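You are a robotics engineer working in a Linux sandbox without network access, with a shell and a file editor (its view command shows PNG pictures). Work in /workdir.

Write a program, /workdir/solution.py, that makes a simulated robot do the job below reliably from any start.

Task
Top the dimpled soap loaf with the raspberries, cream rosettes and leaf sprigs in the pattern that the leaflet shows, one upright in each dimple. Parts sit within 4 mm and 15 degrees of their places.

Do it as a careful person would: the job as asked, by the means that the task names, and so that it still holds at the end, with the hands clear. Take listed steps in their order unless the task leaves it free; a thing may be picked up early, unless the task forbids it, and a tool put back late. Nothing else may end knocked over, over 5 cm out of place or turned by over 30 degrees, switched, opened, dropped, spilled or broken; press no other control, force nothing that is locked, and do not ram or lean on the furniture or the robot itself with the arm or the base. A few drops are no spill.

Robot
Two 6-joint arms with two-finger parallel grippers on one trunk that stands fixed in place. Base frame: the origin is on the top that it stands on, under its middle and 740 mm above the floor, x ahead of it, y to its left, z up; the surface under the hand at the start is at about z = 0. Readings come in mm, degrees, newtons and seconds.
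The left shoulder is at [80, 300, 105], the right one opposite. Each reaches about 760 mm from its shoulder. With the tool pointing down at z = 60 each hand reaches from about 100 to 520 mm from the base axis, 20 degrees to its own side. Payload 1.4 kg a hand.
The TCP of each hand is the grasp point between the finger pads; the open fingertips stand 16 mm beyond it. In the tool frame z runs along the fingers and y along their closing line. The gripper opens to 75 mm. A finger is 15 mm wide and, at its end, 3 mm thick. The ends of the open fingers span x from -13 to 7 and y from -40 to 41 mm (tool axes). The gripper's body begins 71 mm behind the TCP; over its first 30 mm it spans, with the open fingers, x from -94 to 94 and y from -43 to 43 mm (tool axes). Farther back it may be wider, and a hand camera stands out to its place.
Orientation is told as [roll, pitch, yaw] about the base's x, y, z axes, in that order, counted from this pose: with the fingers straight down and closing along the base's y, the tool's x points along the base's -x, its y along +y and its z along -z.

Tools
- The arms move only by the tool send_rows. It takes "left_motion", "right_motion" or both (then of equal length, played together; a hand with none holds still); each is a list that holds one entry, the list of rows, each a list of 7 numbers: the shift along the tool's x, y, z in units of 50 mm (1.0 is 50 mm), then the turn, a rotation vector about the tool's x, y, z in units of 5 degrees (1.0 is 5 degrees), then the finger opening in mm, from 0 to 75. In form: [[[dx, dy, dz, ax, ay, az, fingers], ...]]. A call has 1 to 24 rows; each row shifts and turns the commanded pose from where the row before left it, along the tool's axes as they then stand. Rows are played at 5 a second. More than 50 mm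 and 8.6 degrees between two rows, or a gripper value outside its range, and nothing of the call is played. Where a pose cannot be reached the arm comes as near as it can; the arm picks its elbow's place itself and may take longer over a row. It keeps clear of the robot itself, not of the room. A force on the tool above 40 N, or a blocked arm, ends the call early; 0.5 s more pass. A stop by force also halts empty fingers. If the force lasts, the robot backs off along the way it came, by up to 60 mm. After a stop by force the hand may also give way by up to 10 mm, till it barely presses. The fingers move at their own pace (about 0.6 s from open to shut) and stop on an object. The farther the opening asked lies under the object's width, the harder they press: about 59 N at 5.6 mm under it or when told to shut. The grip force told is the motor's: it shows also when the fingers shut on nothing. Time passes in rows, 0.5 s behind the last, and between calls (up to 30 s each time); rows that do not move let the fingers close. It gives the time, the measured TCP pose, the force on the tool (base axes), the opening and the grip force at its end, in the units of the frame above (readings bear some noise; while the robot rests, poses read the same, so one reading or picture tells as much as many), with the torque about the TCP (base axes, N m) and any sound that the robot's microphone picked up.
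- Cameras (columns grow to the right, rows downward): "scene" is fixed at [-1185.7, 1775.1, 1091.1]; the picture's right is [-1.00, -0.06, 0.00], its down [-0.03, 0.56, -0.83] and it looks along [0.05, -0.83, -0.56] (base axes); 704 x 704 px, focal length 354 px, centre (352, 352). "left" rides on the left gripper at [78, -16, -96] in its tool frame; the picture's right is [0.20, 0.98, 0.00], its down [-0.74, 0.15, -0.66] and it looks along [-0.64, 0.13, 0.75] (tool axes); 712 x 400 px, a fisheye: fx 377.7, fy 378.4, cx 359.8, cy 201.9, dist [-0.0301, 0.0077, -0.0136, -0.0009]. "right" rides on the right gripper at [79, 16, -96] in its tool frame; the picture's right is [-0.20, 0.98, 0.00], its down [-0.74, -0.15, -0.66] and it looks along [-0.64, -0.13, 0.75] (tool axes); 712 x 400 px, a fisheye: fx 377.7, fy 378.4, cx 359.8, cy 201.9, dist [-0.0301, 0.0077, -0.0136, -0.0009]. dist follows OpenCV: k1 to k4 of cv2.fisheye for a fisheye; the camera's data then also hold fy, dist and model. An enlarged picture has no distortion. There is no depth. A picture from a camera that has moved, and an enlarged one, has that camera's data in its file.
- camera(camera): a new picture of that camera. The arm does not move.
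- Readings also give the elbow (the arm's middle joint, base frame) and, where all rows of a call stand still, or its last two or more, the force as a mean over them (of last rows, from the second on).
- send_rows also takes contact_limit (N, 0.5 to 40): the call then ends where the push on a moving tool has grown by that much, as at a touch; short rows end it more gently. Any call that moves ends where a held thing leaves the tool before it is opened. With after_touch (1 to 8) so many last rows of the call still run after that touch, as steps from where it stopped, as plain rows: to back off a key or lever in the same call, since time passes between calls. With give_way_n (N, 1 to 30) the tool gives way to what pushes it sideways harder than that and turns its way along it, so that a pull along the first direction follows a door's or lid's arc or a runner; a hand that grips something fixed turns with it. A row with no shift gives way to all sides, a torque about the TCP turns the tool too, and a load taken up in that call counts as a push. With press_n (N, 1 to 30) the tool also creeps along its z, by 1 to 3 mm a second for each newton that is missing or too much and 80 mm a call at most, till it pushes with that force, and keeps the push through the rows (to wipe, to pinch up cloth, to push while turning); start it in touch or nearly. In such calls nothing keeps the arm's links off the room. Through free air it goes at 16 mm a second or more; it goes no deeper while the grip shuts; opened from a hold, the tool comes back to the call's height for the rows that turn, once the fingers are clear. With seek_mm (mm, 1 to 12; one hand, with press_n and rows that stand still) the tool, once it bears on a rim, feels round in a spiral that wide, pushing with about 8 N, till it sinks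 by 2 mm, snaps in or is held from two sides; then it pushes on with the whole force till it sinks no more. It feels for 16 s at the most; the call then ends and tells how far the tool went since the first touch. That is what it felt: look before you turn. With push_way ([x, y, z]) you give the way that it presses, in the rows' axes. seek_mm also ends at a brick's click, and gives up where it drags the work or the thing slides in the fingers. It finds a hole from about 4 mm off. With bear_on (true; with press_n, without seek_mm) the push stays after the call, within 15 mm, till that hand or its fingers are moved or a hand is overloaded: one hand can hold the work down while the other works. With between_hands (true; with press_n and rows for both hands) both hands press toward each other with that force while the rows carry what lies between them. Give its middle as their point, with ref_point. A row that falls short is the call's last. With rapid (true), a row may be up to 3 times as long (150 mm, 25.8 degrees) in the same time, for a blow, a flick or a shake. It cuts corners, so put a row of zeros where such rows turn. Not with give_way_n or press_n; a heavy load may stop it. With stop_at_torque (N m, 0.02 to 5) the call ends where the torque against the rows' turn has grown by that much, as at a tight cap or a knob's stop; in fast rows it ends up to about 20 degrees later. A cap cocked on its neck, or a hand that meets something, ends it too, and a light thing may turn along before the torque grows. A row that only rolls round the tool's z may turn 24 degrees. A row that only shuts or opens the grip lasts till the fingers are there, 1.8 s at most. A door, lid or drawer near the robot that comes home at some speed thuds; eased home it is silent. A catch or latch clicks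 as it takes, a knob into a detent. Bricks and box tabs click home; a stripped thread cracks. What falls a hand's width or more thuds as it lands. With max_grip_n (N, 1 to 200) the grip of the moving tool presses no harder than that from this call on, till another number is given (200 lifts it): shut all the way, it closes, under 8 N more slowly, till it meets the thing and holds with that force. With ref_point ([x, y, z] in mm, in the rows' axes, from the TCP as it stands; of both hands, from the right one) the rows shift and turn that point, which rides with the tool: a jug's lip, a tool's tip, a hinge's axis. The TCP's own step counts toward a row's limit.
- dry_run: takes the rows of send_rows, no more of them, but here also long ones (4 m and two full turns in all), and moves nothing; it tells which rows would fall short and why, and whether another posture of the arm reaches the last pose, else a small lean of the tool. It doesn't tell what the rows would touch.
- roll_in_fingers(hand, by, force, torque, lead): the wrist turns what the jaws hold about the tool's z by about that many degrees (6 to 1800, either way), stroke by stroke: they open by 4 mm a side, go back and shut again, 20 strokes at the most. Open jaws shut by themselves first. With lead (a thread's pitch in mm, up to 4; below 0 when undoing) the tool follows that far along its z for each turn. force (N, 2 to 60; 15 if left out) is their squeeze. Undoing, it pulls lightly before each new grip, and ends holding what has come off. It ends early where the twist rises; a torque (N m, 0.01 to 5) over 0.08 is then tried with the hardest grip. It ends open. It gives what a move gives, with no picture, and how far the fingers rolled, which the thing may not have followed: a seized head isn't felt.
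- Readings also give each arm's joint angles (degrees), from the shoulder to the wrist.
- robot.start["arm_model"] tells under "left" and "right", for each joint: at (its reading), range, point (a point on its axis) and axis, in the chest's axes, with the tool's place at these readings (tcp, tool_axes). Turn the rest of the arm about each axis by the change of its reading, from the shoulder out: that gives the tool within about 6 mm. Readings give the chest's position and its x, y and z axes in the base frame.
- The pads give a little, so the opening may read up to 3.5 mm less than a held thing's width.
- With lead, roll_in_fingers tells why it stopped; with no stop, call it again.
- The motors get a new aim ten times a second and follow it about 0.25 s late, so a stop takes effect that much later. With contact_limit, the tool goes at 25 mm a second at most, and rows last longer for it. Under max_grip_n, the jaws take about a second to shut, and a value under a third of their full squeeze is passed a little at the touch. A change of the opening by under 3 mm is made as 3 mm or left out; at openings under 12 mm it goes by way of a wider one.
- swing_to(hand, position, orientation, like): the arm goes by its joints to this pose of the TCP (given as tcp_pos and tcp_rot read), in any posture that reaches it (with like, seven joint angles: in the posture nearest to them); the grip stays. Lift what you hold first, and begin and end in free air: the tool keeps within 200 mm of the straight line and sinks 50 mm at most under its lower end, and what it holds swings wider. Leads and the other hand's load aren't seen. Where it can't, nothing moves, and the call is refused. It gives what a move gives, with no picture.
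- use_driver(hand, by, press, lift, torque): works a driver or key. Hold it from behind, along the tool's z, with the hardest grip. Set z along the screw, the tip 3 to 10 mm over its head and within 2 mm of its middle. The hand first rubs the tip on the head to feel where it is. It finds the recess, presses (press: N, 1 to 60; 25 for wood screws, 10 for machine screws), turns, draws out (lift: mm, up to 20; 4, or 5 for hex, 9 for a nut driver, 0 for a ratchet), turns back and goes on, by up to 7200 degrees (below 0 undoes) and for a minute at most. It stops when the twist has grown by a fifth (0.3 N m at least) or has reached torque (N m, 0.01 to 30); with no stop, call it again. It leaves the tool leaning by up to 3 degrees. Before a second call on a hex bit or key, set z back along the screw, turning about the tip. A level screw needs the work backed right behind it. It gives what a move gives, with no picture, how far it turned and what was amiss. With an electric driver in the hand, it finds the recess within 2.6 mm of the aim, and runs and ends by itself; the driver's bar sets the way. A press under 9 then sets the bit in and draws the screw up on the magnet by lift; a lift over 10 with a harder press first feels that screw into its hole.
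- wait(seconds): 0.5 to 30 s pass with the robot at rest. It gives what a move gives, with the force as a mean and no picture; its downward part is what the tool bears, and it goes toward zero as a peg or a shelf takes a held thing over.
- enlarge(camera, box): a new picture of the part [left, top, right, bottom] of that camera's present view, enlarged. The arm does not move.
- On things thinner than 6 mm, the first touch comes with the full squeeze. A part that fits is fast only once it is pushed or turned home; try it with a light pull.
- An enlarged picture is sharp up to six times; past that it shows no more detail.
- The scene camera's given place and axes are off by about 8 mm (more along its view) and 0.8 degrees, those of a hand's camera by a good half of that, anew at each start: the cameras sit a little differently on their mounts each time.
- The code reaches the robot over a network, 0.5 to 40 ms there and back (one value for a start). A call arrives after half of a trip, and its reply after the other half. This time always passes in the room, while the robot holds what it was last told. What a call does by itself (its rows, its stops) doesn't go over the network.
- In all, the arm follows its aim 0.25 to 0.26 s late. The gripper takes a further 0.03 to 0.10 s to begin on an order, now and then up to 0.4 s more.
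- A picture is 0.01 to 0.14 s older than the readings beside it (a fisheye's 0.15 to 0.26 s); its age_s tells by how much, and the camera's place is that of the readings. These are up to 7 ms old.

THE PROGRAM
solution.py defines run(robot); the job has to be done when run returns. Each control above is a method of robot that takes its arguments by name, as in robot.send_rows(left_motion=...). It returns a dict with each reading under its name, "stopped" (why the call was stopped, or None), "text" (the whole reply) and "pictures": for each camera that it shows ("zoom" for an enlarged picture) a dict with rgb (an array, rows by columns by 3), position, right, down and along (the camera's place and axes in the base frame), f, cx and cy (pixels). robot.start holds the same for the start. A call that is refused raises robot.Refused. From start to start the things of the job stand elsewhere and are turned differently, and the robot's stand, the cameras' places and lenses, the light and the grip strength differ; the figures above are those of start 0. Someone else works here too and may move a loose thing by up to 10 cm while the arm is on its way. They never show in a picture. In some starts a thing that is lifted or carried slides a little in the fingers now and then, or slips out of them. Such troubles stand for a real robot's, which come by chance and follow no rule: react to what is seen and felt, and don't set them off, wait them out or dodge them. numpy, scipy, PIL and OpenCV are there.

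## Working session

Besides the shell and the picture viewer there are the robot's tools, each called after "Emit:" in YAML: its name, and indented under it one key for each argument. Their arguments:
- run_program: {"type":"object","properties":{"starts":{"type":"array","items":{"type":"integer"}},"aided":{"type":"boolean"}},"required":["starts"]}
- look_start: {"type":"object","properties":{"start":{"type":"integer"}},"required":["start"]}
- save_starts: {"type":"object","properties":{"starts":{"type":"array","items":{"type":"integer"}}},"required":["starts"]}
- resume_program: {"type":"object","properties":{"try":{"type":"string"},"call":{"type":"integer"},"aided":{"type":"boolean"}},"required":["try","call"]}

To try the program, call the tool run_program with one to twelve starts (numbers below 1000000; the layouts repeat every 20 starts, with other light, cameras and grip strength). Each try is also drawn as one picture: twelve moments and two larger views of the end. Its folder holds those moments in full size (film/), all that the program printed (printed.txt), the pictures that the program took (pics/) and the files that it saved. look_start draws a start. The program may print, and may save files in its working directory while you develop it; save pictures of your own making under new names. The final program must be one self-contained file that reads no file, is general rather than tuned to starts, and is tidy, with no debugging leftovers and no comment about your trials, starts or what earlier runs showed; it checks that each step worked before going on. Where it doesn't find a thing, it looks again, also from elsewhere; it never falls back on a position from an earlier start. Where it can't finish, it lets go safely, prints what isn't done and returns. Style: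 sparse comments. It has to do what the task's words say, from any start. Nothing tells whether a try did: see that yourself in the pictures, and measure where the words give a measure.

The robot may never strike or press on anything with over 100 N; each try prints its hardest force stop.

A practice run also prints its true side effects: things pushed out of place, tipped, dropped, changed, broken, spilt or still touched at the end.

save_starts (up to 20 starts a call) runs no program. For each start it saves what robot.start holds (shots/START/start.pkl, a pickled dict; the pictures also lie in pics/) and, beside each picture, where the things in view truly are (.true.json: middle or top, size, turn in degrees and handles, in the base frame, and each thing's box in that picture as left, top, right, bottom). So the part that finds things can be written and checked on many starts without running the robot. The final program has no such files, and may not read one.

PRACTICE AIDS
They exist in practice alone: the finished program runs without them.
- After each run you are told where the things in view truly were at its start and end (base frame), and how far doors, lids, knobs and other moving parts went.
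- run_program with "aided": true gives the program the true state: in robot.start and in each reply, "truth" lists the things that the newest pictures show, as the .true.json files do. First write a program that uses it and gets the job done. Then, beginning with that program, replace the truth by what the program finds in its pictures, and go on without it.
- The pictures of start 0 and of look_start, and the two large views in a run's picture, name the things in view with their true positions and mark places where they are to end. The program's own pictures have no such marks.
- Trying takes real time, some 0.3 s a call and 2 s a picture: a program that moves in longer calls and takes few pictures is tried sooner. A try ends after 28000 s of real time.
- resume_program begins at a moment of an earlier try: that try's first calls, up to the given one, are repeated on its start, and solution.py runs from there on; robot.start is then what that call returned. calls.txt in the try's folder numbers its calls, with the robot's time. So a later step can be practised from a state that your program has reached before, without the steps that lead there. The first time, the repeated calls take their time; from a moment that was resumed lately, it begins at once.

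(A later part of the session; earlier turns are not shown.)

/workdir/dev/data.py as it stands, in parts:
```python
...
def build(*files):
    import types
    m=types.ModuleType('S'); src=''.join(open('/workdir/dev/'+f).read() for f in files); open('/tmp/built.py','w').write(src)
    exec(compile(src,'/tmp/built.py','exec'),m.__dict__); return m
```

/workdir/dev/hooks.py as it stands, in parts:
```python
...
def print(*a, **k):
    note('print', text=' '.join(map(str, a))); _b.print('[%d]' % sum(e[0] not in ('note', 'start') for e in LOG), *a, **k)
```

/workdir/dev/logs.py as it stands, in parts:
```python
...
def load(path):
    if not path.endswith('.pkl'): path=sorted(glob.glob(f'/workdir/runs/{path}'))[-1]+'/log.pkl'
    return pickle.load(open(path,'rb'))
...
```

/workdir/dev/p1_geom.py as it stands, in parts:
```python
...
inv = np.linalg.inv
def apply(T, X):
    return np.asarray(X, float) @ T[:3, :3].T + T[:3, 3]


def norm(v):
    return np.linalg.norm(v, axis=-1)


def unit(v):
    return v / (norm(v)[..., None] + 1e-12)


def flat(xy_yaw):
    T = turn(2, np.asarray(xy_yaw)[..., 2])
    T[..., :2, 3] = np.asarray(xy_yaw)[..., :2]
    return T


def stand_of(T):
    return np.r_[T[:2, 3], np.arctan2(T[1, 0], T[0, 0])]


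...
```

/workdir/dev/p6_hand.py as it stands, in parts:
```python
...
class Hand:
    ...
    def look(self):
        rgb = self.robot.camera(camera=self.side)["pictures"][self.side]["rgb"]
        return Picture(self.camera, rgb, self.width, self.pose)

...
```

Emit:
run_program:
  starts: [5,7,2,9]
  aided: true

```text
start 5: the program ran to its end; ended at 1364 s after 837 calls; force stops 0; side effects: none; picture: runs/012_start5/film.png
truly, at the start (base frame, mm): dimpled soap loaf middle [312.0, -119.0, 44.0], turned 154.0 degrees; raspberry embed middle [132.0, 46.0, 14.0], turned 49.0 degrees; raspberry embed middle [132.0, 111.0, 14.0], turned 143.0 degrees; raspberry embed middle [165.0, 78.0, 14.0], turned -170.0 degrees; raspberry embed middle [207.0, 118.0, 14.0], turned -159.0 degrees; raspberry embed middle [166.0, 162.0, 14.0], turned -67.0 degrees; cream rosette middle [472.0, -294.0, 15.0], turned -47.0 degrees; cream rosette middle [504.0, -328.0, 15.0], turned 0.0 degrees; cream rosette middle [535.0, -361.0, 15.0], turned 47.0 degrees; cream rosette middle [506.0, -263.0, 15.0], turned 94.0 degrees; cream rosette middle [537.0, -296.0, 15.0], turned 141.0 degrees; cream rosette middle [569.0, -330.0, 15.0], turned -172.0 degrees; leaf sprig middle [540.0, -231.0, 17.0], turned -47.0 degrees; leaf sprig middle [571.0, -265.0, 17.0], turned 0.0 degrees; leaf sprig middle [619.0, -283.0, 17.0], turned -43.0 degrees; leaf sprig middle [574.0, -200.0, 17.0], turned 94.0 degrees
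truly, at the end (base frame, mm): dimpled soap loaf middle [312.0, -119.0, 44.0], turned 154.0 degrees; raspberry embed middle [198.0, -64.0, 83.0], turned -45.0 degrees; raspberry embed middle [350.0, -137.0, 83.0], turned -50.0 degrees; raspberry embed middle [267.0, -65.0, 83.0], turned 35.0 degrees; raspberry embed middle [425.0, -173.0, 83.0], turned -5.0 degrees; raspberry embed middle [380.0, -121.0, 83.0], turned 107.0 degrees; raspberry embed middle [242.0, -115.0, 83.0], turned 157.0 degrees; raspberry embed middle [274.0, -99.0, 83.0], turned 156.0 degrees; raspberry embed middle [359.0, -168.0, 85.0], turned -114.0 degrees; cream rosette middle [230.0, -48.0, 84.0], turned 19.0 degrees; cream rosette middle [237.0, -81.0, 84.0], turned 50.0 degrees; cream rosette middle [343.0, -103.0, 86.0], turned 117.0 degrees; cream rosette middle [281.0, -134.0, 85.0], turned 125.0 degrees; cream rosette middle [389.0, -155.0, 86.0], turned 146.0 degrees; cream rosette middle [395.0, -190.0, 84.0], turned -82.0 degrees; leaf sprig middle [205.0, -98.0, 86.0], turned -60.0 degrees
[101] the right hand was stopped: stopped in row 4 (right hand): the held thing left the tool; the commanded pose is now the measured one
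[208] the right hand was stopped: stopped in row 4 (right hand): the held thing left the tool; the commanded pose is now the measured one
[225] the right hand was stopped: stopped in row 6 (right hand): the held thing left the tool; the commanded pose is now the measured one
[273] the right hand was stopped: stopped in row 4 (right hand): the held thing left the tool; the commanded pose is now the measured one
[603] the part isn't seen in its place
[606] a cream rosette is not where it was
[608] a cream rosette is not where it was
[610] a cream rosette is not where it was
[614] a cream rosette is not where it was
[641] a leaf sprig is not where it was
[653] a leaf sprig is not where it was
[701] the part isn't seen in its place
[703] the right arm fell short
[752] a leaf sprig is not where it was
[768] the right arm fell short
[804] the part isn't seen in its place
[837] real 2871 s, cpu 94 s, 2286 entries

start 7: the program ran to its end; ended at 2087 s after 985 calls; force stops 0; side effects: none; picture: runs/012_start7/film.png
truly, at the start (base frame, mm): dimpled soap loaf middle [184.0, 39.0, 44.0], turned -71.0 degrees; raspberry embed middle [225.0, 375.0, 14.0], turned 55.0 degrees; raspberry embed middle [228.0, 329.0, 14.0], turned 102.0 degrees; raspberry embed middle [231.0, 284.0, 14.0], turned 149.0 degrees; raspberry embed middle [271.0, 378.0, 14.0], turned -164.0 degrees; raspberry embed middle [279.0, 299.0, 14.0], turned -145.0 degrees; cream rosette middle [173.0, -199.0, 15.0], turned -90.0 degrees; cream rosette middle [173.0, -245.0, 15.0], turned -43.0 degrees; cream rosette middle [173.0, -291.0, 15.0], turned 4.0 degrees; cream rosette middle [219.0, -199.0, 15.0], turned 51.0 degrees; cream rosette middle [219.0, -245.0, 15.0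], turned 98.0 degrees; cream rosette middle [219.0, -291.0, 15.0], turned 145.0 degrees; leaf sprig middle [265.0, -199.0, 17.0], turned -90.0 degrees; leaf sprig middle [265.0, -245.0, 17.0], turned -43.0 degrees; leaf sprig middle [265.0, -291.0, 17.0], turned 4.0 degrees; leaf sprig middle [304.0, -192.0, 17.0], turned 3.0 degrees
truly, at the end (base frame, mm): dimpled soap loaf middle [184.0, 39.0, 44.0], turned -71.0 degrees; raspberry embed middle [230.0, -11.0, 83.0], turned -121.0 degrees; raspberry embed middle [139.0, 90.0, 83.0], turned 125.0 degrees; raspberry embed middle [171.0, 79.0, 83.0], turned 111.0 degrees; cream rosette middle [223.0, 22.0, 85.0], turned -76.0 degrees; cream rosette middle [176.0, 147.0, 85.0], turned -20.0 degrees; cream rosette middle [153.0, 50.0, 84.0], turned 12.0 degrees; cream rosette middle [157.0, 119.0, 86.0], turned -175.0 degrees; leaf sprig middle [265.0, -199.0, 17.0], turned -90.0 degrees; leaf sprig middle [265.0, -245.0, 17.0], turned -43.0 degrees; leaf sprig middle [265.0, -291.0, 17.0], turned 4.0 degrees; leaf sprig middle [304.0, -192.0, 17.0], turned 3.0 degrees; leaf sprig middle [311.0, -245.0, 17.0], turned 98.0 degrees; raspberry tray middle [228.0, 329.0, 6.0], turned -86.0 degrees; rosette tray middle [242.0, -245.0, 6.0], turned -90.0 degrees; clamp bar middle [105.0, 345.0, -273.0], turned -90.0 degrees
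[83] the left hand was stopped: stopped in row 5 (left hand): the held thing left the tool; the commanded pose is now the measured one
[141] the left hand was stopped: stopped in row 4 (left hand): the held thing left the tool; the commanded pose is now the measured one
[224] the left hand was stopped: stopped in row 11 (left hand): the held thing left the tool; the commanded pose is now the measured one
[508] the left hand was stopped: stopped in row 19 (left hand): the held thing left the tool; the commanded pose is now the measured one
[542] the left hand was stopped: stopped in row 5 (left hand): the held thing left the tool; the commanded pose is now the measured one
[612] the right arm fell short
[649] the right arm fell short
[810] a cream rosette is not where it was
[837] a cream rosette is not where it was
[868] the right arm fell short
[924] a cream rosette is not where it was
[955] a cream rosette is not where it was
[984] a cream rosette is not where it was
[985] real 3937 s, cpu 214 s, 2620 entries

start 2: the program ran to its end; ended at 898 s after 585 calls; force stops 0; side effects: top sprig is still touched; picture: runs/012_start2/film.png
truly, at the start (base frame, mm): dimpled soap loaf middle [199.0, 92.0, 44.0], turned 84.0 degrees; raspberry embed middle [176.0, 431.0, 14.0], turned -90.0 degrees; raspberry embed middle [176.0, 385.0, 14.0], turned -43.0 degrees; raspberry embed middle [176.0, 339.0, 14.0], turned 4.0 degrees; raspberry embed middle [222.0, 431.0, 14.0], turned 51.0 degrees; raspberry embed middle [222.0, 385.0, 14.0], turned 98.0 degrees; raspberry embed middle [222.0, 339.0, 14.0], turned 145.0 degrees; raspberry embed middle [268.0, 431.0, 14.0], turned -168.0 degrees; raspberry embed middle [276.0, 333.0, 14.0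], turned -150.0 degrees; cream rosette middle [302.0, -254.0, 15.0], turned -165.0 degrees; cream rosette middle [219.0, -195.0, 15.0], turned 98.0 degrees; cream rosette middle [219.0, -241.0, 15.0], turned 145.0 degrees; leaf sprig middle [265.0, -149.0, 17.0], turned -90.0 degrees; leaf sprig middle [265.0, -241.0, 17.0], turned 4.0 degrees; leaf sprig middle [311.0, -149.0, 17.0], turned 51.0 degrees; leaf sprig middle [313.0, -214.0, 17.0], turned -116.0 degrees
truly, at the end (base frame, mm): dimpled soap loaf middle [199.0, 92.0, 44.0], turned 84.0 degrees; raspberry embed middle [218.0, 27.0, 83.0], turned -170.0 degrees; raspberry embed middle [186.0, -33.0, 83.0], turned 178.0 degrees; raspberry embed middle [211.0, 217.0, 83.0], turned -97.0 degrees; raspberry embed middle [202.0, 135.0, 83.0], turned -37.0 degrees; raspberry embed middle [196.0, 50.0, 83.0], turned 15.0 degrees; raspberry embed middle [164.0, 33.0, 83.0], turned 92.0 degrees; raspberry embed middle [232.0, 153.0, 83.0], turned 145.0 degrees; raspberry embed middle [178.0, 158.0, 83.0], turned 180.0 degrees; cream rosette middle [207.0, 176.0, 84.0], turned -87.0 degrees; cream rosette middle [162.0, -11.0, 84.0], turned 155.0 degrees; cream rosette middle [235.0, 194.0, 86.0], turned 60.0 degrees; cream rosette middle [223.0, 68.0, 84.0], turned 12.0 degrees; cream rosette middle [175.0, 115.0, 84.0], turned 97.0 degrees; cream rosette middle [191.0, 9.0, 84.0], turned -166.0 degrees; leaf sprig middle [184.0, 200.0, 87.0], turned -96.0 degrees
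[509] the part isn't seen in its place
[548] the part isn't seen in its place
[571] the right hand finds no clear way
[571] the right hand finds no clear way
[583] the right hand finds no clear way
[583] the right hand finds no clear way
[583] the right hand finds no clear way
[583] the right hand finds no clear way
[585] real 1816 s, cpu 59 s, 1628 entries

start 9: the program ran to its end; ended at 417 s after 182 calls; force stops 0; side effects: none; picture: runs/012_start9/film.png
truly, at the start (base frame, mm): dimpled soap loaf middle [331.0, 53.0, 44.0], turned -88.0 degrees; raspberry embed middle [270.0, 352.0, 14.0], turned 139.0 degrees; raspberry embed middle [371.0, 286.0, 14.0], turned 70.0 degrees; raspberry embed middle [271.0, 290.0, 14.0], turned 5.0 degrees; raspberry embed middle [315.0, 383.0, 14.0], turned 52.0 degrees; raspberry embed middle [316.0, 337.0, 14.0], turned 99.0 degrees; raspberry embed middle [317.0, 291.0, 14.0], turned 146.0 degrees; raspberry embed middle [361.0, 384.0, 14.0], turned -167.0 degrees; raspberry embed middle [362.0, 338.0, 14.0], turned -120.0 degrees; cream rosette middle [273.0, -199.0, 15.0], turned -90.0 degrees; cream rosette middle [273.0, -245.0, 15.0], turned -43.0 degrees; cream rosette middle [273.0, -291.0, 15.0], turned 4.0 degrees; cream rosette middle [319.0, -199.0, 15.0], turned 51.0 degrees; cream rosette middle [319.0, -245.0, 15.0], turned 98.0 degrees; cream rosette middle [319.0, -291.0, 15.0], turned 145.0 degrees; leaf sprig middle [365.0, -199.0, 17.0], turned -90.0 degrees
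truly, at the end (base frame, mm): dimpled soap loaf middle [331.0, 53.0, 44.0], turned -88.0 degrees; raspberry embed middle [274.0, 354.0, 14.0], turned 132.0 degrees; raspberry embed middle [371.0, 286.0, 14.0], turned 70.0 degrees; raspberry embed middle [282.0, 288.0, 14.0], turned 15.0 degrees; raspberry embed middle [315.0, 383.0, 14.0], turned 52.0 degrees; raspberry embed middle [316.0, 337.0, 14.0], turned 99.0 degrees; raspberry embed middle [317.0, 291.0, 14.0], turned 146.0 degrees; raspberry embed middle [361.0, 384.0, 14.0], turned -167.0 degrees; raspberry embed middle [362.0, 338.0, 14.0], turned -120.0 degrees; cream rosette middle [273.0, -199.0, 15.0], turned -90.0 degrees; cream rosette middle [273.0, -245.0, 15.0], turned -43.0 degrees; cream rosette middle [273.0, -291.0, 15.0], turned 4.0 degrees; cream rosette middle [319.0, -199.0, 15.0], turned 51.0 degrees; cream rosette middle [319.0, -245.0, 15.0], turned 98.0 degrees; cream rosette middle [319.0, -291.0, 15.0], turned 145.0 degrees; leaf sprig middle [365.0, -199.0, 17.0], turned -90.0 degrees
[78] the left hand was stopped: stopped in row 4 (left hand): the held thing left the tool; the commanded pose is now the measured one
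[94] the left hand was stopped: stopped in row 4 (left hand): the held thing left the tool; the commanded pose is now the measured one
[115] the left hand was stopped: stopped in row 4 (left hand): the held thing left the tool; the commanded pose is now the measured one
[140] the left hand was stopped: stopped in row 4 (left hand): the held thing left the tool; the commanded pose is now the measured one
[161] the left hand was stopped: stopped in row 4 (left hand): the held thing left the tool; the commanded pose is now the measured one
[181] the left hand was stopped: stopped in row 4 (left hand): the held thing left the tool; the commanded pose is now the measured one
[182] real 676 s, cpu 39 s, 488 entries
```

```bash
cd /workdir/dev; cat > d1.py <<'EOF'
"""one line per pick/place"""
import sys; from logs import *
np.set_printoptions(precision=1,suppress=True,linewidth=220,floatmode='fixed',sign=' ')
from data import build
S=build('p1_geom.py','p2_camera.py','p3_track.py')
def f(v): return '-' if v is None else '('+' '.join('%4.1f'%x for x in np.ravel(v))+')'
def events(path):
    L=load(path+'/log.pkl'); n=0; big={}; out=[]; cur=None; truth=[]
    for t,kw,r in L:
        if t in('camera','start'):
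            for x in r.get('truth') or []:
                if x['size'][0]>60: big.setdefault(x['name'],x)
    for i,(t,kw,r) in enumerate(L):
        if t not in('note','start'): n+=1
        if t in('camera','start'):
            truth=r.get('truth') or []
            for x in truth:
                if x['size'][0]>60: big[x['name']]=x
        if t=='send_rows': last=r
        if t!='note': continue
        if kw=='pick': cur=dict(n=n,side=r['side'],kind=r['kind'],grasp=r['grasp'],low=[],msg=[],inh=[],chk=[]); out.append(cur)
        if cur is None: continue
        if kw=='grip' and r['to']==0: cur.update(w=r['w'],force=last[r['side']+'_gripper_force'],gp=r['pose'])
        if kw=='look': look=r
        if kw=='looked':
            H=r['hand']; sc=r['scene']; ax=S.unit(-H[:3,0]*(1,1,0)); A=np.array([ax,np.cross(S.UP,ax),S.UP])
            name,E=('dimpled soap loaf',sc['loaf']) if H[2,3]>65 else min(zip(('raspberry tray','rosette tray'),sc['trays']),key=lambda v:1e9 if v[1] is None else S.norm(v[1][:3,3]-H[:3,3]))
            if E is None or name not in big: continue
            x=big[name]; yaw=S.stand_of(E)[2]; step=np.pi/2 if 'berry' in name else np.pi if 'loaf' in name else np.pi/2
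            ty=x['yaw']*S.DEG; ty+=step*np.round((yaw-ty)/step)
            W=E@S.inv(S.flat((*x['centre'][:2],ty)))
            parts=[(S.apply(W,y['centre']),y) for y in truth if y['size'][0]<40]
            if not parts: continue
            if look['held'] is not None:
                c,y=min(parts,key=lambda p:S.norm(p[0]-H[:3,3])); est=S.apply(H@look['held'][1],S.UP*y['size'][2]/2)
                if S.norm(c-H[:3,3])<20: cur['inh'].append((look['where'].split('<')[1][:5],A@(c-est),y['tilt'],A@(c-H[:3,3]),look['w']))
            elif 'site' in cur and look['where'].startswith('look<place'):
                c,y=min(parts,key=lambda p:S.norm(p[0]-cur['site'][:3,3]))
                cur['end']=(A@(c-cur['site'][:3,3]))[:2],y['centre'][2],y['tilt']
        if kw=='carried': cur.update(site=r['site'],goal=r['goal'] if isinstance(r['goal'],int) else -1)
        if kw=='lowered':
            H=r['G']; ax=S.unit(-H[:3,0]*(1,1,0)); A=np.array([ax,np.cross(S.UP,ax),S.UP]); cur['low'].append((r['ok'],A@(r['pose']-H)[:3,3]))
        if kw=='part' and 'check_grip' in r['where']: cur['chk'].append(None if r['T'] is None else (r['T']-r['guess'])[2,3])
        if kw=='print': cur['msg'].append('SLIP' if 'left the tool' in r['text'] else r['text'][-28:])
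    return out
def tilt(G): return np.arcsin(G[2,0]*-1)/S.DEG*-1
if __name__=='__main__':
  for path in sorted(glob.glob('/workdir/runs/'+sys.argv[1])):
    print(path)
    for c in events(path):
        if len(sys.argv)>2 and not eval(sys.argv[2]): continue
        print(c['n'],c['side'][0],'RWL'[c['kind']],'t%.0f'%(np.arcsin(-c['grasp'][2,0])/S.DEG),'w',c.get('w'),c.get('force'),' '.join('%s%s/%d'%(w[0],f(e),t) for w,e,t,p,_ in c['inh'][:1]+c['inh'][1:][-1:]),c['inh'] and f(c['inh'][0][3]) or '','d',c.get('goal'),' '.join(('' if ok else 'X')+f(e) for ok,e in c['low']),'end',c.get('end') and (f(c['end'][0]),*c['end'][1:]),*c['msg'])
EOF
python d1.py '012_start[95]'
```

```text
/workdir/runs/012_start5
89 r R t20 w 17.8 8.1 m( 0.7  0.6  1.6)/0 ( 0.3  0.6  1.1) d None  end None SLIP
106 r R t20 w 18.6 4.8 m(-0.4 -0.4  0.4)/4 p(-0.0 -0.2 -1.7)/5 ( 1.1 -0.4  2.8) d 6 ( 0.8  0.0  1.4) end ('(-0.4  0.8)', 83.0, 0)
130 r R t20 w 17.4 2.5 m( 3.5  0.6  0.5)/0 p( 5.2  0.5 -2.8)/1 ( 2.2  0.6  0.9) d 1 X( 0.5  0.5  7.4) X( 1.6 -0.2  5.4) X(-0.4  0.3  6.4) X( 0.4 -0.2  5.5) end ('( 4.3 -0.3)', 86.0, 20)
172 r R t10 w 18.7 6.8 m(-0.1  0.4  0.2)/0 p( 0.8  0.8 -3.0)/1 (-0.7  0.4  4.4) d 14 ( 0.3  0.5  1.3) end ('(-0.0  1.1)', 83.0, 0)
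197 r R t10 w 19.7 2.9 m( 0.1 -0.1  0.6)/0 (-0.0 -0.0  3.7) d None  end None SLIP
213 r R t10 w 17.3 4.2 m( 1.0 -0.2  0.3)/0 (-1.2 -0.2  0.5) d None  end None SLIP
230 r R t10 w 18.7 5.9 m( 0.7  0.3  0.0)/0 p( 0.8  0.4 -3.2)/0 ( 0.6  0.4  3.8) d 8 (-0.3 -0.4  1.1) end ('( 0.3  0.3)', 83.0, 0)
264 r R t10 w 14.7 4.7 m( 3.5  0.4  0.3)/0 ( 1.6  0.4 -2.6) d None  end None SLIP
284 r R t10 w 18.9 5.7 m(-1.3  0.1 -0.3)/1 p( 1.6  0.2 -4.6)/1 (-0.6  0.1  5.5) d 10 X(-0.2 -0.1  3.1) X( 0.5  0.1  3.4) X( 0.3  0.3  3.2) X(-1.1  0.2  3.0) end ('( 0.9  1.5)', 83.0, 0)
321 r R t10 w 18.2 4.6 m( 0.2  0.2  0.1)/0 p( 0.8  0.1 -3.9)/1 ( 0.1  0.2  2.6) d 4 X(-0.1  0.0  3.1) X( 0.3  0.1  3.0) X(-0.5 -0.0  3.7) X( 0.2  0.3  3.3) end ('(-0.7  1.6)', 83.0, 0)
351 r R t10 w 17.9 4.7 m( 0.6 -0.5 -0.3)/0 p( 0.6  0.2 -3.3)/0 ( 1.4 -0.5  2.4) d 17 X(-0.2  0.0  2.8) X(-0.1  0.5  2.6) X(-1.2  0.4  3.7) X( 0.6 -0.0  3.0) end ('( 1.6  1.3)', 83.0, 0)
385 l R t10 w 18.9 3.6 m(-0.9  0.1  0.0)/1 p( 0.2 -0.4 -3.3)/1 (-0.1  0.1  3.5) d 12 ( 0.1 -0.1  1.5) end ('(-0.1 -0.8)', 83.0, 0)
412 r W t10 w 18.4 5.4 m( 2.2  0.7  1.7)/1 p( 0.4 -0.2 -3.6)/0 ( 0.8  0.7  2.4) d 18 X( 0.2  0.9  3.9) X( 0.4 -0.1  3.5) X(-1.7  0.2  2.9) X( 0.4 -0.0  2.8) end ('( 0.9 -0.0)', 84.0, 0)
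454 r W t10 w 18.2 6.3 m(-0.3  0.6 -0.1)/0 p( 0.5  0.3 -3.8)/0 (-1.6  0.7  2.3) d 11 X( 0.0  0.1  3.3) X( 0.7  0.3  2.9) X(-0.9  0.0  4.3) X( 1.0  0.1  3.6) end ('( 1.2  0.4)', 84.0, 0)
488 r W t10 w 20.0 4.2 m(-0.4  0.6  0.7)/2 p( 0.6  0.5 -2.4)/2 (-1.8  0.6  4.4) d 3 X( 1.0 -0.1  3.4) X( 1.0 -0.1  1.8) X(-0.3 -0.1  3.4) X( 0.7 -0.2  3.0) end ('( 1.2  0.4)', 85.0, 11)
525 r W t20 w 19.2 5.6 m(-0.2  0.4  0.8)/0 p( 0.7  0.1 -2.4)/0 (-0.4  0.4  3.7) d 15 X(-0.3  0.5  2.3) X( 0.4 -0.1  2.3) X(-0.9  0.2  3.5) X( 0.9  0.0  3.5) end ('( 1.0  0.2)', 86.0, 12)
562 r W t20 w 18.2 5.4 m( 1.2 -0.1  0.8)/0 p( 2.1  0.9 -2.4)/0 ( 0.6 -0.1  2.7) d 7 X(-1.0 -0.2  2.6) X( 0.0  0.0  2.5) X(-0.1  0.4  3.7) X( 0.0 -0.2  3.3) end ('( 1.5  0.7)', 86.0, 13) part isn't seen in its place
604 r W t20 w None None   d None  end None  rosette is not where it was
606 r W t20 w None None   d None  end None  rosette is not where it was
608 r W t28 w None None   d None  end None  rosette is not where it was
610 r W t28 w None None   d None  end None  rosette is not where it was
614 r W t28 w 18.7 6.1 m( 0.4  0.5  0.5)/2 p( 1.3 -0.8 -0.8)/1 (-1.6  0.5  1.2) d 0 X( 2.1 -2.2  4.3) ( 0.1 -0.3  0.9) end ('(-0.2 -0.8)', 84.0, 0)
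639 r L t20 w None None   d None  end None af sprig is not where it was
649 r L t20 w None None   d None  end None af sprig is not where it was
653 r L t20 w 18.9 7.0 m( 2.5  0.5  0.5)/1 p(-0.6  0.1 -0.6)/0 ( 1.3  0.5  3.4) d 5 (-0.4  0.3  0.4) end ('(-1.1  0.2)', 86.0, 0)
676 r L t28 w 18.9 5.9 m( 0.6  0.8  1.0)/2 ( 0.4  0.7  4.6) d 16 X( 0.6 -0.0  2.3) ( 0.2  0.4  1.4) end ('(-26.9 20.4)', 83.0, 0) part isn't seen in its place
702 r L t28 w None None   d None  end None the right arm fell short
703 r L t28 w 19.8 5.8 m( 0.4  0.2 -0.0)/0 ( 0.6  0.2  3.5) d 9 ( 0.4  0.0  1.7) end ('(-30.1 16.8)', 85.0, 11)
725 r L t28 w 19.8 6.3 m( 1.2 -0.8 -0.0)/0 (-0.0 -0.8  2.0) d 2 X( 0.5 -0.1  1.8) ( 0.4  0.1  1.5) end ('(33.8 -7.6)', 83.0, 0)
750 r L t28 w None None   d None  end None af sprig is not where it was
767 r L t28 w None None   d None  end None the right arm fell short
768 r L t28 w 17.8 3.6   d 13 X( 2.6  0.1  7.8) X( 0.4 -0.2  6.7) X( 4.1  0.9  7.1) X( 1.0  0.4  4.9) end ('(-1.2 -32.9)', 83.0, 0) part isn't seen in its place
/workdir/runs/012_start9
69 l R t20 w 17.8 3.4   d None  end None SLIP
84 l R t20 w 17.4 6.6   d None  end None SLIP
106 l R t20 w 18.1 5.3   d None  end None SLIP
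131 l R t20 w 18.5 2.6   d None  end None SLIP
151 l R t20 w 17.8 6.3   d None  end None SLIP
171 l R t20 w 16.3 5.5   d None  end None SLIP
```

```bash
cd /workdir/dev; ls -la; wc -l p*.py; cat mk.sh; cat p1_geom.py p2_camera.py
```

```text
total 836
drwxr-xr-x 3 agent agent   4096 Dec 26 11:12 .
drwxr-xr-x 7 agent agent   4096 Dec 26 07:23 ..
-rw-r--r-- 1 agent agent   1376 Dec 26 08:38 a1.py
-rw-r--r-- 1 agent agent   1134 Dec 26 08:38 a2.py
-rw-r--r-- 1 agent agent    932 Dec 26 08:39 a3.py
-rw-r--r-- 1 agent agent    513 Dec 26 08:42 a4.py
-rw-r--r-- 1 agent agent   1720 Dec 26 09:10 a5.py
-rw-r--r-- 1 agent agent   1766 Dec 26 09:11 b1.py
-rw-r--r-- 1 agent agent   1139 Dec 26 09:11 b2.py
-rw-r--r-- 1 agent agent    815 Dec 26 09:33 c1.py
-rw-r--r-- 1 agent agent    896 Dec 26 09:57 c10.py
-rw-r--r-- 1 agent agent    863 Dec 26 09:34 c2.py
-rw-r--r-- 1 agent agent    416 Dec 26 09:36 c3.py
-rw-r--r-- 1 agent agent   3781 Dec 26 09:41 c4.py
-rw-r--r-- 1 agent agent   3923 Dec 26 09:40 c5.py
-rw-r--r-- 1 agent agent   3993 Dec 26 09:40 c6.py
-rw-r--r-- 1 agent agent    537 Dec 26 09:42 c7.py
-rw-r--r-- 1 agent agent   1008 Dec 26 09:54 c8.py
-rw-r--r-- 1 agent agent    639 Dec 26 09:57 c9.py
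-rw-r--r-- 1 agent agent   1732 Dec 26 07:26 cam.py
-rw-r--r-- 1 agent agent   3568 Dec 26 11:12 d1.py
-rw-r--r-- 1 agent agent   1873 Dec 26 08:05 data.py
-rw-r--r-- 1 agent agent   1435 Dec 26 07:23 ex1.py
-rw-r--r-- 1 agent agent   2416 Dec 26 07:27 ex2.py
-rw-r--r-- 1 agent agent   2363 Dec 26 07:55 ex3.py
-rw-r--r-- 1 agent agent   4520 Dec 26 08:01 ex4.py
-rw-r--r-- 1 agent agent   1396 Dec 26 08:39 ex5.py
-rw-r--r-- 1 agent agent   1900 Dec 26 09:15 ex6.py
-rw-r--r-- 1 agent agent   1907 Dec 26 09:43 ex7.py
-rw-r--r-- 1 agent agent   1382 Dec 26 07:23 ex_common.py
-rw-r--r-- 1 agent agent  66645 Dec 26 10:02 final.py
-rw-r--r-- 1 agent agent   7009 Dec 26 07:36 fing.pkl
-rw-r--r-- 1 agent agent   1216 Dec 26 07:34 fing.py
-rw-r--r-- 1 agent agent   4478 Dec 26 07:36 fing2.py
-rw-r--r-- 1 agent agent   3192 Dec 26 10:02 hooks.py
-rw-r--r-- 1 agent agent   2098 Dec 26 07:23 kin.py
-rw-r--r-- 1 agent agent    579 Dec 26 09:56 lay.py
-rw-r--r-- 1 agent agent   1478 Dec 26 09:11 lib.py
-rw-r--r-- 1 agent agent   5529 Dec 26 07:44 loaf1.py
-rw-r--r-- 1 agent agent    346 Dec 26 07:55 logs.py
-rwxr-xr-x 1 agent agent    236 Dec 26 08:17 mk.sh
-rw-r--r-- 1 agent agent    925 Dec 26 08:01 mock.py
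-rw-r--r-- 1 agent agent   2999 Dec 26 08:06 mounts.pkl
-rw-r--r-- 1 agent agent    457 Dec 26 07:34 nom.pkl
drwxr-xr-x 2 agent agent   4096 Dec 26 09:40 old
-rw-r--r-- 1 agent agent   5458 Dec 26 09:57 p1_geom.py
-rw-r--r-- 1 agent agent   3028 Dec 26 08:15 p2_camera.py
-rw-r--r-- 1 agent agent  12062 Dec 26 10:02 p3_track.py
-rw-r--r-- 1 agent agent   3992 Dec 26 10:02 p4_calib.py
-rw-r--r-- 1 agent agent   6377 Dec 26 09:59 p5_parts.py
-rw-r--r-- 1 agent agent  11705 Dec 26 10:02 p6_hand.py
-rw-r--r-- 1 agent agent  24023 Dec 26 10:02 p7_job.py
-rw-r--r-- 1 agent agent    648 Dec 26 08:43 pv.py
-rw-r--r-- 1 agent agent   1236 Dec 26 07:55 rec.py
-rw-r--r-- 1 agent agent 437240 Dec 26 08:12 rows.npy
-rw-r--r-- 1 agent agent   1221 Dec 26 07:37 t1.py
-rw-r--r-- 1 agent agent   1736 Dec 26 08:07 t10.py
-rw-r--r-- 1 agent agent   2126 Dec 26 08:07 t11.py
-rw-r--r-- 1 agent agent   1079 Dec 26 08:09 t12.py
-rw-r--r-- 1 agent agent   1401 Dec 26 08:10 t13.py
-rw-r--r-- 1 agent agent   1837 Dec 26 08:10 t14.py
-rw-r--r-- 1 agent agent    876 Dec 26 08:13 t15.py
-rw-r--r-- 1 agent agent   1018 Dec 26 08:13 t16.py
-rw-r--r-- 1 agent agent   2055 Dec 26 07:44 t2.py
-rw-r--r-- 1 agent agent   2095 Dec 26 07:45 t3.py
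-rw-r--r-- 1 agent agent   2113 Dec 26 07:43 t4.py
-rw-r--r-- 1 agent agent    585 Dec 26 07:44 t5.py
-rw-r--r-- 1 agent agent   1086 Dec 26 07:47 t6.py
-rw-r--r-- 1 agent agent   1204 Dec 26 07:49 t7.py
-rw-r--r-- 1 agent agent    828 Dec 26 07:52 t8.py
-rw-r--r-- 1 agent agent   1017 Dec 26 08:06 t9.py
-rw-r--r-- 1 agent agent    762 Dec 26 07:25 view.py
  160 p1_geom.py
   65 p2_camera.py
  242 p3_track.py
   80 p4_calib.py
  132 p5_parts.py
  244 p6_hand.py
  502 p7_job.py
   14 pv.py
 1439 total
#!/bin/bash
cd /workdir/dev
cat p1_geom.py p2_camera.py p3_track.py p4_calib.py p5_parts.py p6_hand.py p7_job.py > final.py
if [ "$1" = final ]; then cp final.py ../solution.py; else cat final.py $1 rec.py hooks.py > ../solution.py; fi
"""Tops the soap loaf with raspberries, rosettes and leaf sprigs as the leaflet shows.

Lengths are in mm. A hand's pose is that of its tool axes at the middle of the fingertips.
"""
from collections import namedtuple
from functools import partial
from itertools import product

import cv2
import numpy as np
from scipy import ndimage
from scipy.optimize import least_squares
from scipy.spatial.transform import Rotation

DEG = np.pi / 180
UP = np.array([0.0, 0.0, 1.0])
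DOWN = np.diag([-1.0, 1.0, -1.0, 1.0])


# ---------------------------------------------------------------- geometry

def pose(R=np.eye(3), p=(0, 0, 0)):
    T = np.eye(4)
    T[:3, :3], T[:3, 3] = R, p
    return T


def shift(x, y, z):
    return pose(p=(x, y, z))


def turn(axis, angle):
    """Rotations about x, y or z (0, 1, 2), one for each angle."""
    T = np.zeros(np.shape(angle) + (4, 4)) + np.eye(4)
    i, j = (axis + 1) % 3, (axis + 2) % 3
    T[..., i, i] = T[..., j, j] = np.cos(angle)
    T[..., j, i] = np.sin(angle)
    T[..., i, j] = -np.sin(angle)
    return T


def twist(x):
    return pose(cv2.Rodrigues(np.array(x[3:], float))[0], x[:3])


def untwist(T):
    return np.concatenate([T[..., :3, 3], Rotation.from_matrix(T[..., :3, :3]).as_rotvec()], -1)


inv = np.linalg.inv


def apply(T, X):
    return np.asarray(X, float) @ T[:3, :3].T + T[:3, 3]


def norm(v):
    return np.linalg.norm(v, axis=-1)


def unit(v):
    return v / (norm(v)[..., None] + 1e-12)


def flat(xy_yaw):
    T = turn(2, np.asarray(xy_yaw)[..., 2])
    T[..., :2, 3] = np.asarray(xy_yaw)[..., :2]
    return T


def stand_of(T):
    return np.r_[T[:2, 3], np.arctan2(T[1, 0], T[0, 0])]


def grasp_pose(p, yaw, tilt):
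    """Fingertips at p, heading yaw, the fingers pointing forward of straight down by tilt."""
    T = turn(2, yaw) @ turn(1, -np.asarray(tilt)) @ DOWN
    T[..., :3, 3] = p
    return T


def raised(T, dz):
    return shift(0, 0, dz) @ T


def circle(n):
    a = np.arange(n) * 2 * np.pi / n
    return np.c_[np.cos(a), np.sin(a), np.zeros(n)]


def grid(xs, ys, zs):
    return np.stack(np.meshgrid(xs, ys, zs, indexing="ij"), -1).reshape(-1, 3).astype(float)


TIP = shift(0, 0, 16)


class Chain:
    """Closed-form kinematics: base yaw, three pitch joints, wrist swing, tool roll."""

    def __init__(self, start, side):
        model = start["arm_model"][side]
        joints = [0, 1, 3, 4, 5, 6]
        chest = pose(np.transpose(start["chest axes"]), start["chest position"])
        P = apply(chest, np.array(model["point"])[joints])
        tool = chest @ pose(np.transpose(model["tool_axes"]), model["tcp"])
        self.base = np.r_[P[0, :2], 0]
        self.shoulder = np.array([norm(P[1, :2] - P[0, :2]), 0, P[1, 2]])
        self.upper, self.fore = norm(P[2] - P[1]), norm(P[3] - P[2])
        self.link = ((P[4] - P[3]) @ tool[:3, 2]) * UP
        self.tool = apply(inv(tool @ TIP), P[3] + self.link[2] * tool[:3, 2]) * (-1, 0, -1)
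        here = self.ik(tool @ TIP)
        self.limits = here[:, None] + (np.array(model["range"]) - np.array(model["at"])[:, None])[joints] * DEG
        self.limits[[0, 4, 5]] = np.outer((140, 88, 118), (-DEG, DEG))

    def frames(self, q):
        """The frame after each joint, and last the fingertips."""
        q = np.asarray(q)
        steps = [(self.base, 2), (self.shoulder, 1), (self.upper * UP, 1), (self.fore * UP, 1),
                 (self.link, 0), (0 * UP, 2)]
        T, out = np.eye(4), []
        for j, (offset, axis) in enumerate(steps):
            T = T @ pose(p=offset) @ turn(axis, q[..., j])
            out.append(T)
        return np.stack(out + [T @ pose(p=self.tool)], -3)

    def fk(self, q):
        return self.frames(q)[..., 6, :, :]

    def ik(self, T):
        """Joint angles, nan where the pose is too far."""
        w = T[..., :3, 3] - T[..., :3, :3] @ self.tool - self.base
        yaw = np.arctan2(w[..., 1], w[..., 0])
        M = turn(2, -yaw) @ T
        pitch = np.arctan2(M[..., 0, 2], M[..., 2, 2]) % (2 * np.pi)
        link = turn(1, pitch)[..., :3, :3] @ self.link
        x = norm(w[..., :2]) - link[..., 0] - self.shoulder[0]
        z = w[..., 2] - link[..., 2] - self.shoulder[2]
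        c = (x * x + z * z - self.upper ** 2 - self.fore ** 2) / (2 * self.upper * self.fore)
        elbow = np.arccos(np.where(np.abs(c) <= 1, c, np.nan))
        lean = np.arctan2(x, z) - np.arctan2(self.fore * np.sin(elbow), self.upper + self.fore * np.cos(elbow))
        return np.stack([yaw, lean, elbow, pitch - lean - elbow, -np.arcsin(np.clip(M[..., 1, 2], -1, 1)),
                         np.arctan2(M[..., 1, 0], M[..., 1, 1])], -1)

    def gravity(self, q):
        """Rough torque of the links' weight on each joint (N m)."""
        F = self.frames(q)
        P = F[:, :3, 3]
        centres = np.r_[(P[1:4] + P[2:5]) / 2, [P[5], (P[5] + P[6]) / 2]]
        torque = np.zeros(6)
        for j, axis in zip(range(1, 5), (1, 1, 1, 0)):
            arms = np.cross(F[j, :3, axis], centres[j - 1:] - P[j])[:, 2]
            torque[j] = -9.81e-3 * arms @ np.array([1.5, 1.0, 0.45, 0.4, 0.7])[j - 1:]
        return torque

    def slack(self, q):
        """The least distance from a joint's stop or a singular posture, in degrees."""
        low = self.limits[:, 0] + np.array([0, 30, 14, 0, 10, 0]) * DEG
        high = self.limits[:, 1] - np.array([0, 10, 25, 0, 10, 0]) * DEG
        return np.nan_to_num(np.minimum(q - low, high - q).min(-1), nan=-1.0) / DEG


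# ---------------------------------------------------------------- cameras

# Cross sections of a finger: z, then x from, x to and y of its inner face and of its outer face.
FINGER = np.array([[0, -5.7, 5.9, 0, -3, 6.35, 2.76],
                   [-26.7, -28, 6.6, 0.5, -7, 6.2, 7.55],
                   [-68, -66.3, 7.8, 3.6, -14, 6.7, 24.4],
                   [-91, -84, 8, 0, -40, 8, 30]])


def finger_corners(opening, heights=FINGER[:, 0]):
    """Both fingers' corners, indexed by finger, height, corner."""
    S = np.transpose([np.interp(-np.asarray(heights), -FINGER[:, 0], column) for column in FINGER.T])
    V = S[:, [[1, 3, 0], [2, 3, 0], [5, 6, 0], [4, 6, 0]]] + (0, opening / 2, 0)
    return np.stack([V, V * (1, -1, 1)])


class Camera:
    """A hand's fisheye: its lens, its place on the hand and its colour cast."""

    def __init__(self, data, hand_pose):
        self.focal = np.array([data["f"], data["fy"]])
        self.centre = np.array([data["cx"], data["cy"]]) - 0.5
        self.lens = np.r_[data["dist"][::-1], 1]
        self.shape = data["rgb"].shape[:2]
        axes = Rotation.from_matrix(np.c_[data["right"], data["down"], data["along"]])
        self.mount = inv(hand_pose) @ pose(axes.as_matrix(), data["position"])
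        self.cast = np.zeros(3, np.float32)

    def project(self, X):
        r = norm(X[..., :2]) + 1e-9
        angle = np.arctan2(r, X[..., 2])
        reach = np.where(angle < 1.25, angle * np.polyval(self.lens, angle ** 2), angle)
        return self.centre + self.focal * X[..., :2] * (reach / r)[..., None]

    def rays(self, uv):
        xy = (np.asarray(uv, float) - self.centre) / self.focal
        angle = r = norm(xy)[..., None] + 1e-9
        for _ in range(8):
            angle = np.minimum(r / np.polyval(self.lens, angle ** 2), 1.25)
        return np.concatenate([xy / r * np.sin(angle), np.cos(angle)], -1)

    def paint(self, mask, X):
        """Fills the outline of the convex body with corners X (camera axes)."""
        if len(X) < 9:
            X = np.concatenate([X * (1 - t) + X[:, None] * t for t in (0.12, 0.25, 0.37, 0.5)]).reshape(-1, 3)
        X = X[unit(X)[:, 2] > 0.2]
        if len(X):
            cv2.fillConvexPoly(mask, cv2.convexHull(np.round(self.project(X)).astype(np.int32)), 1)

    def blind(self, opening):
        """The pixels that show only the hand itself or lie at the picture's border."""
        mask = cv2.circle(np.ones(self.shape, np.uint8), tuple(self.centre.astype(int)), 396, 0, -1)
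        bodies = [V[k:k + 2].reshape(-1, 3) for V in finger_corners(opening) for k in range(3)]
        for V in bodies + [grid((-45, 12), (-50, 50), (-76, -96))]:
            self.paint(mask, apply(inv(self.mount), V))
        mask[[0, -1]] = mask[:, [0, -1]] = 1
        return mask


def sample(image, uv):
    flat_uv = np.float32(uv).reshape(-1, uv.shape[-2], 2)
    values = cv2.remap(image, flat_uv, None, cv2.INTER_LINEAR, borderMode=cv2.BORDER_CONSTANT)
    return values.reshape(uv.shape[:-1] + image.shape[2:])
```

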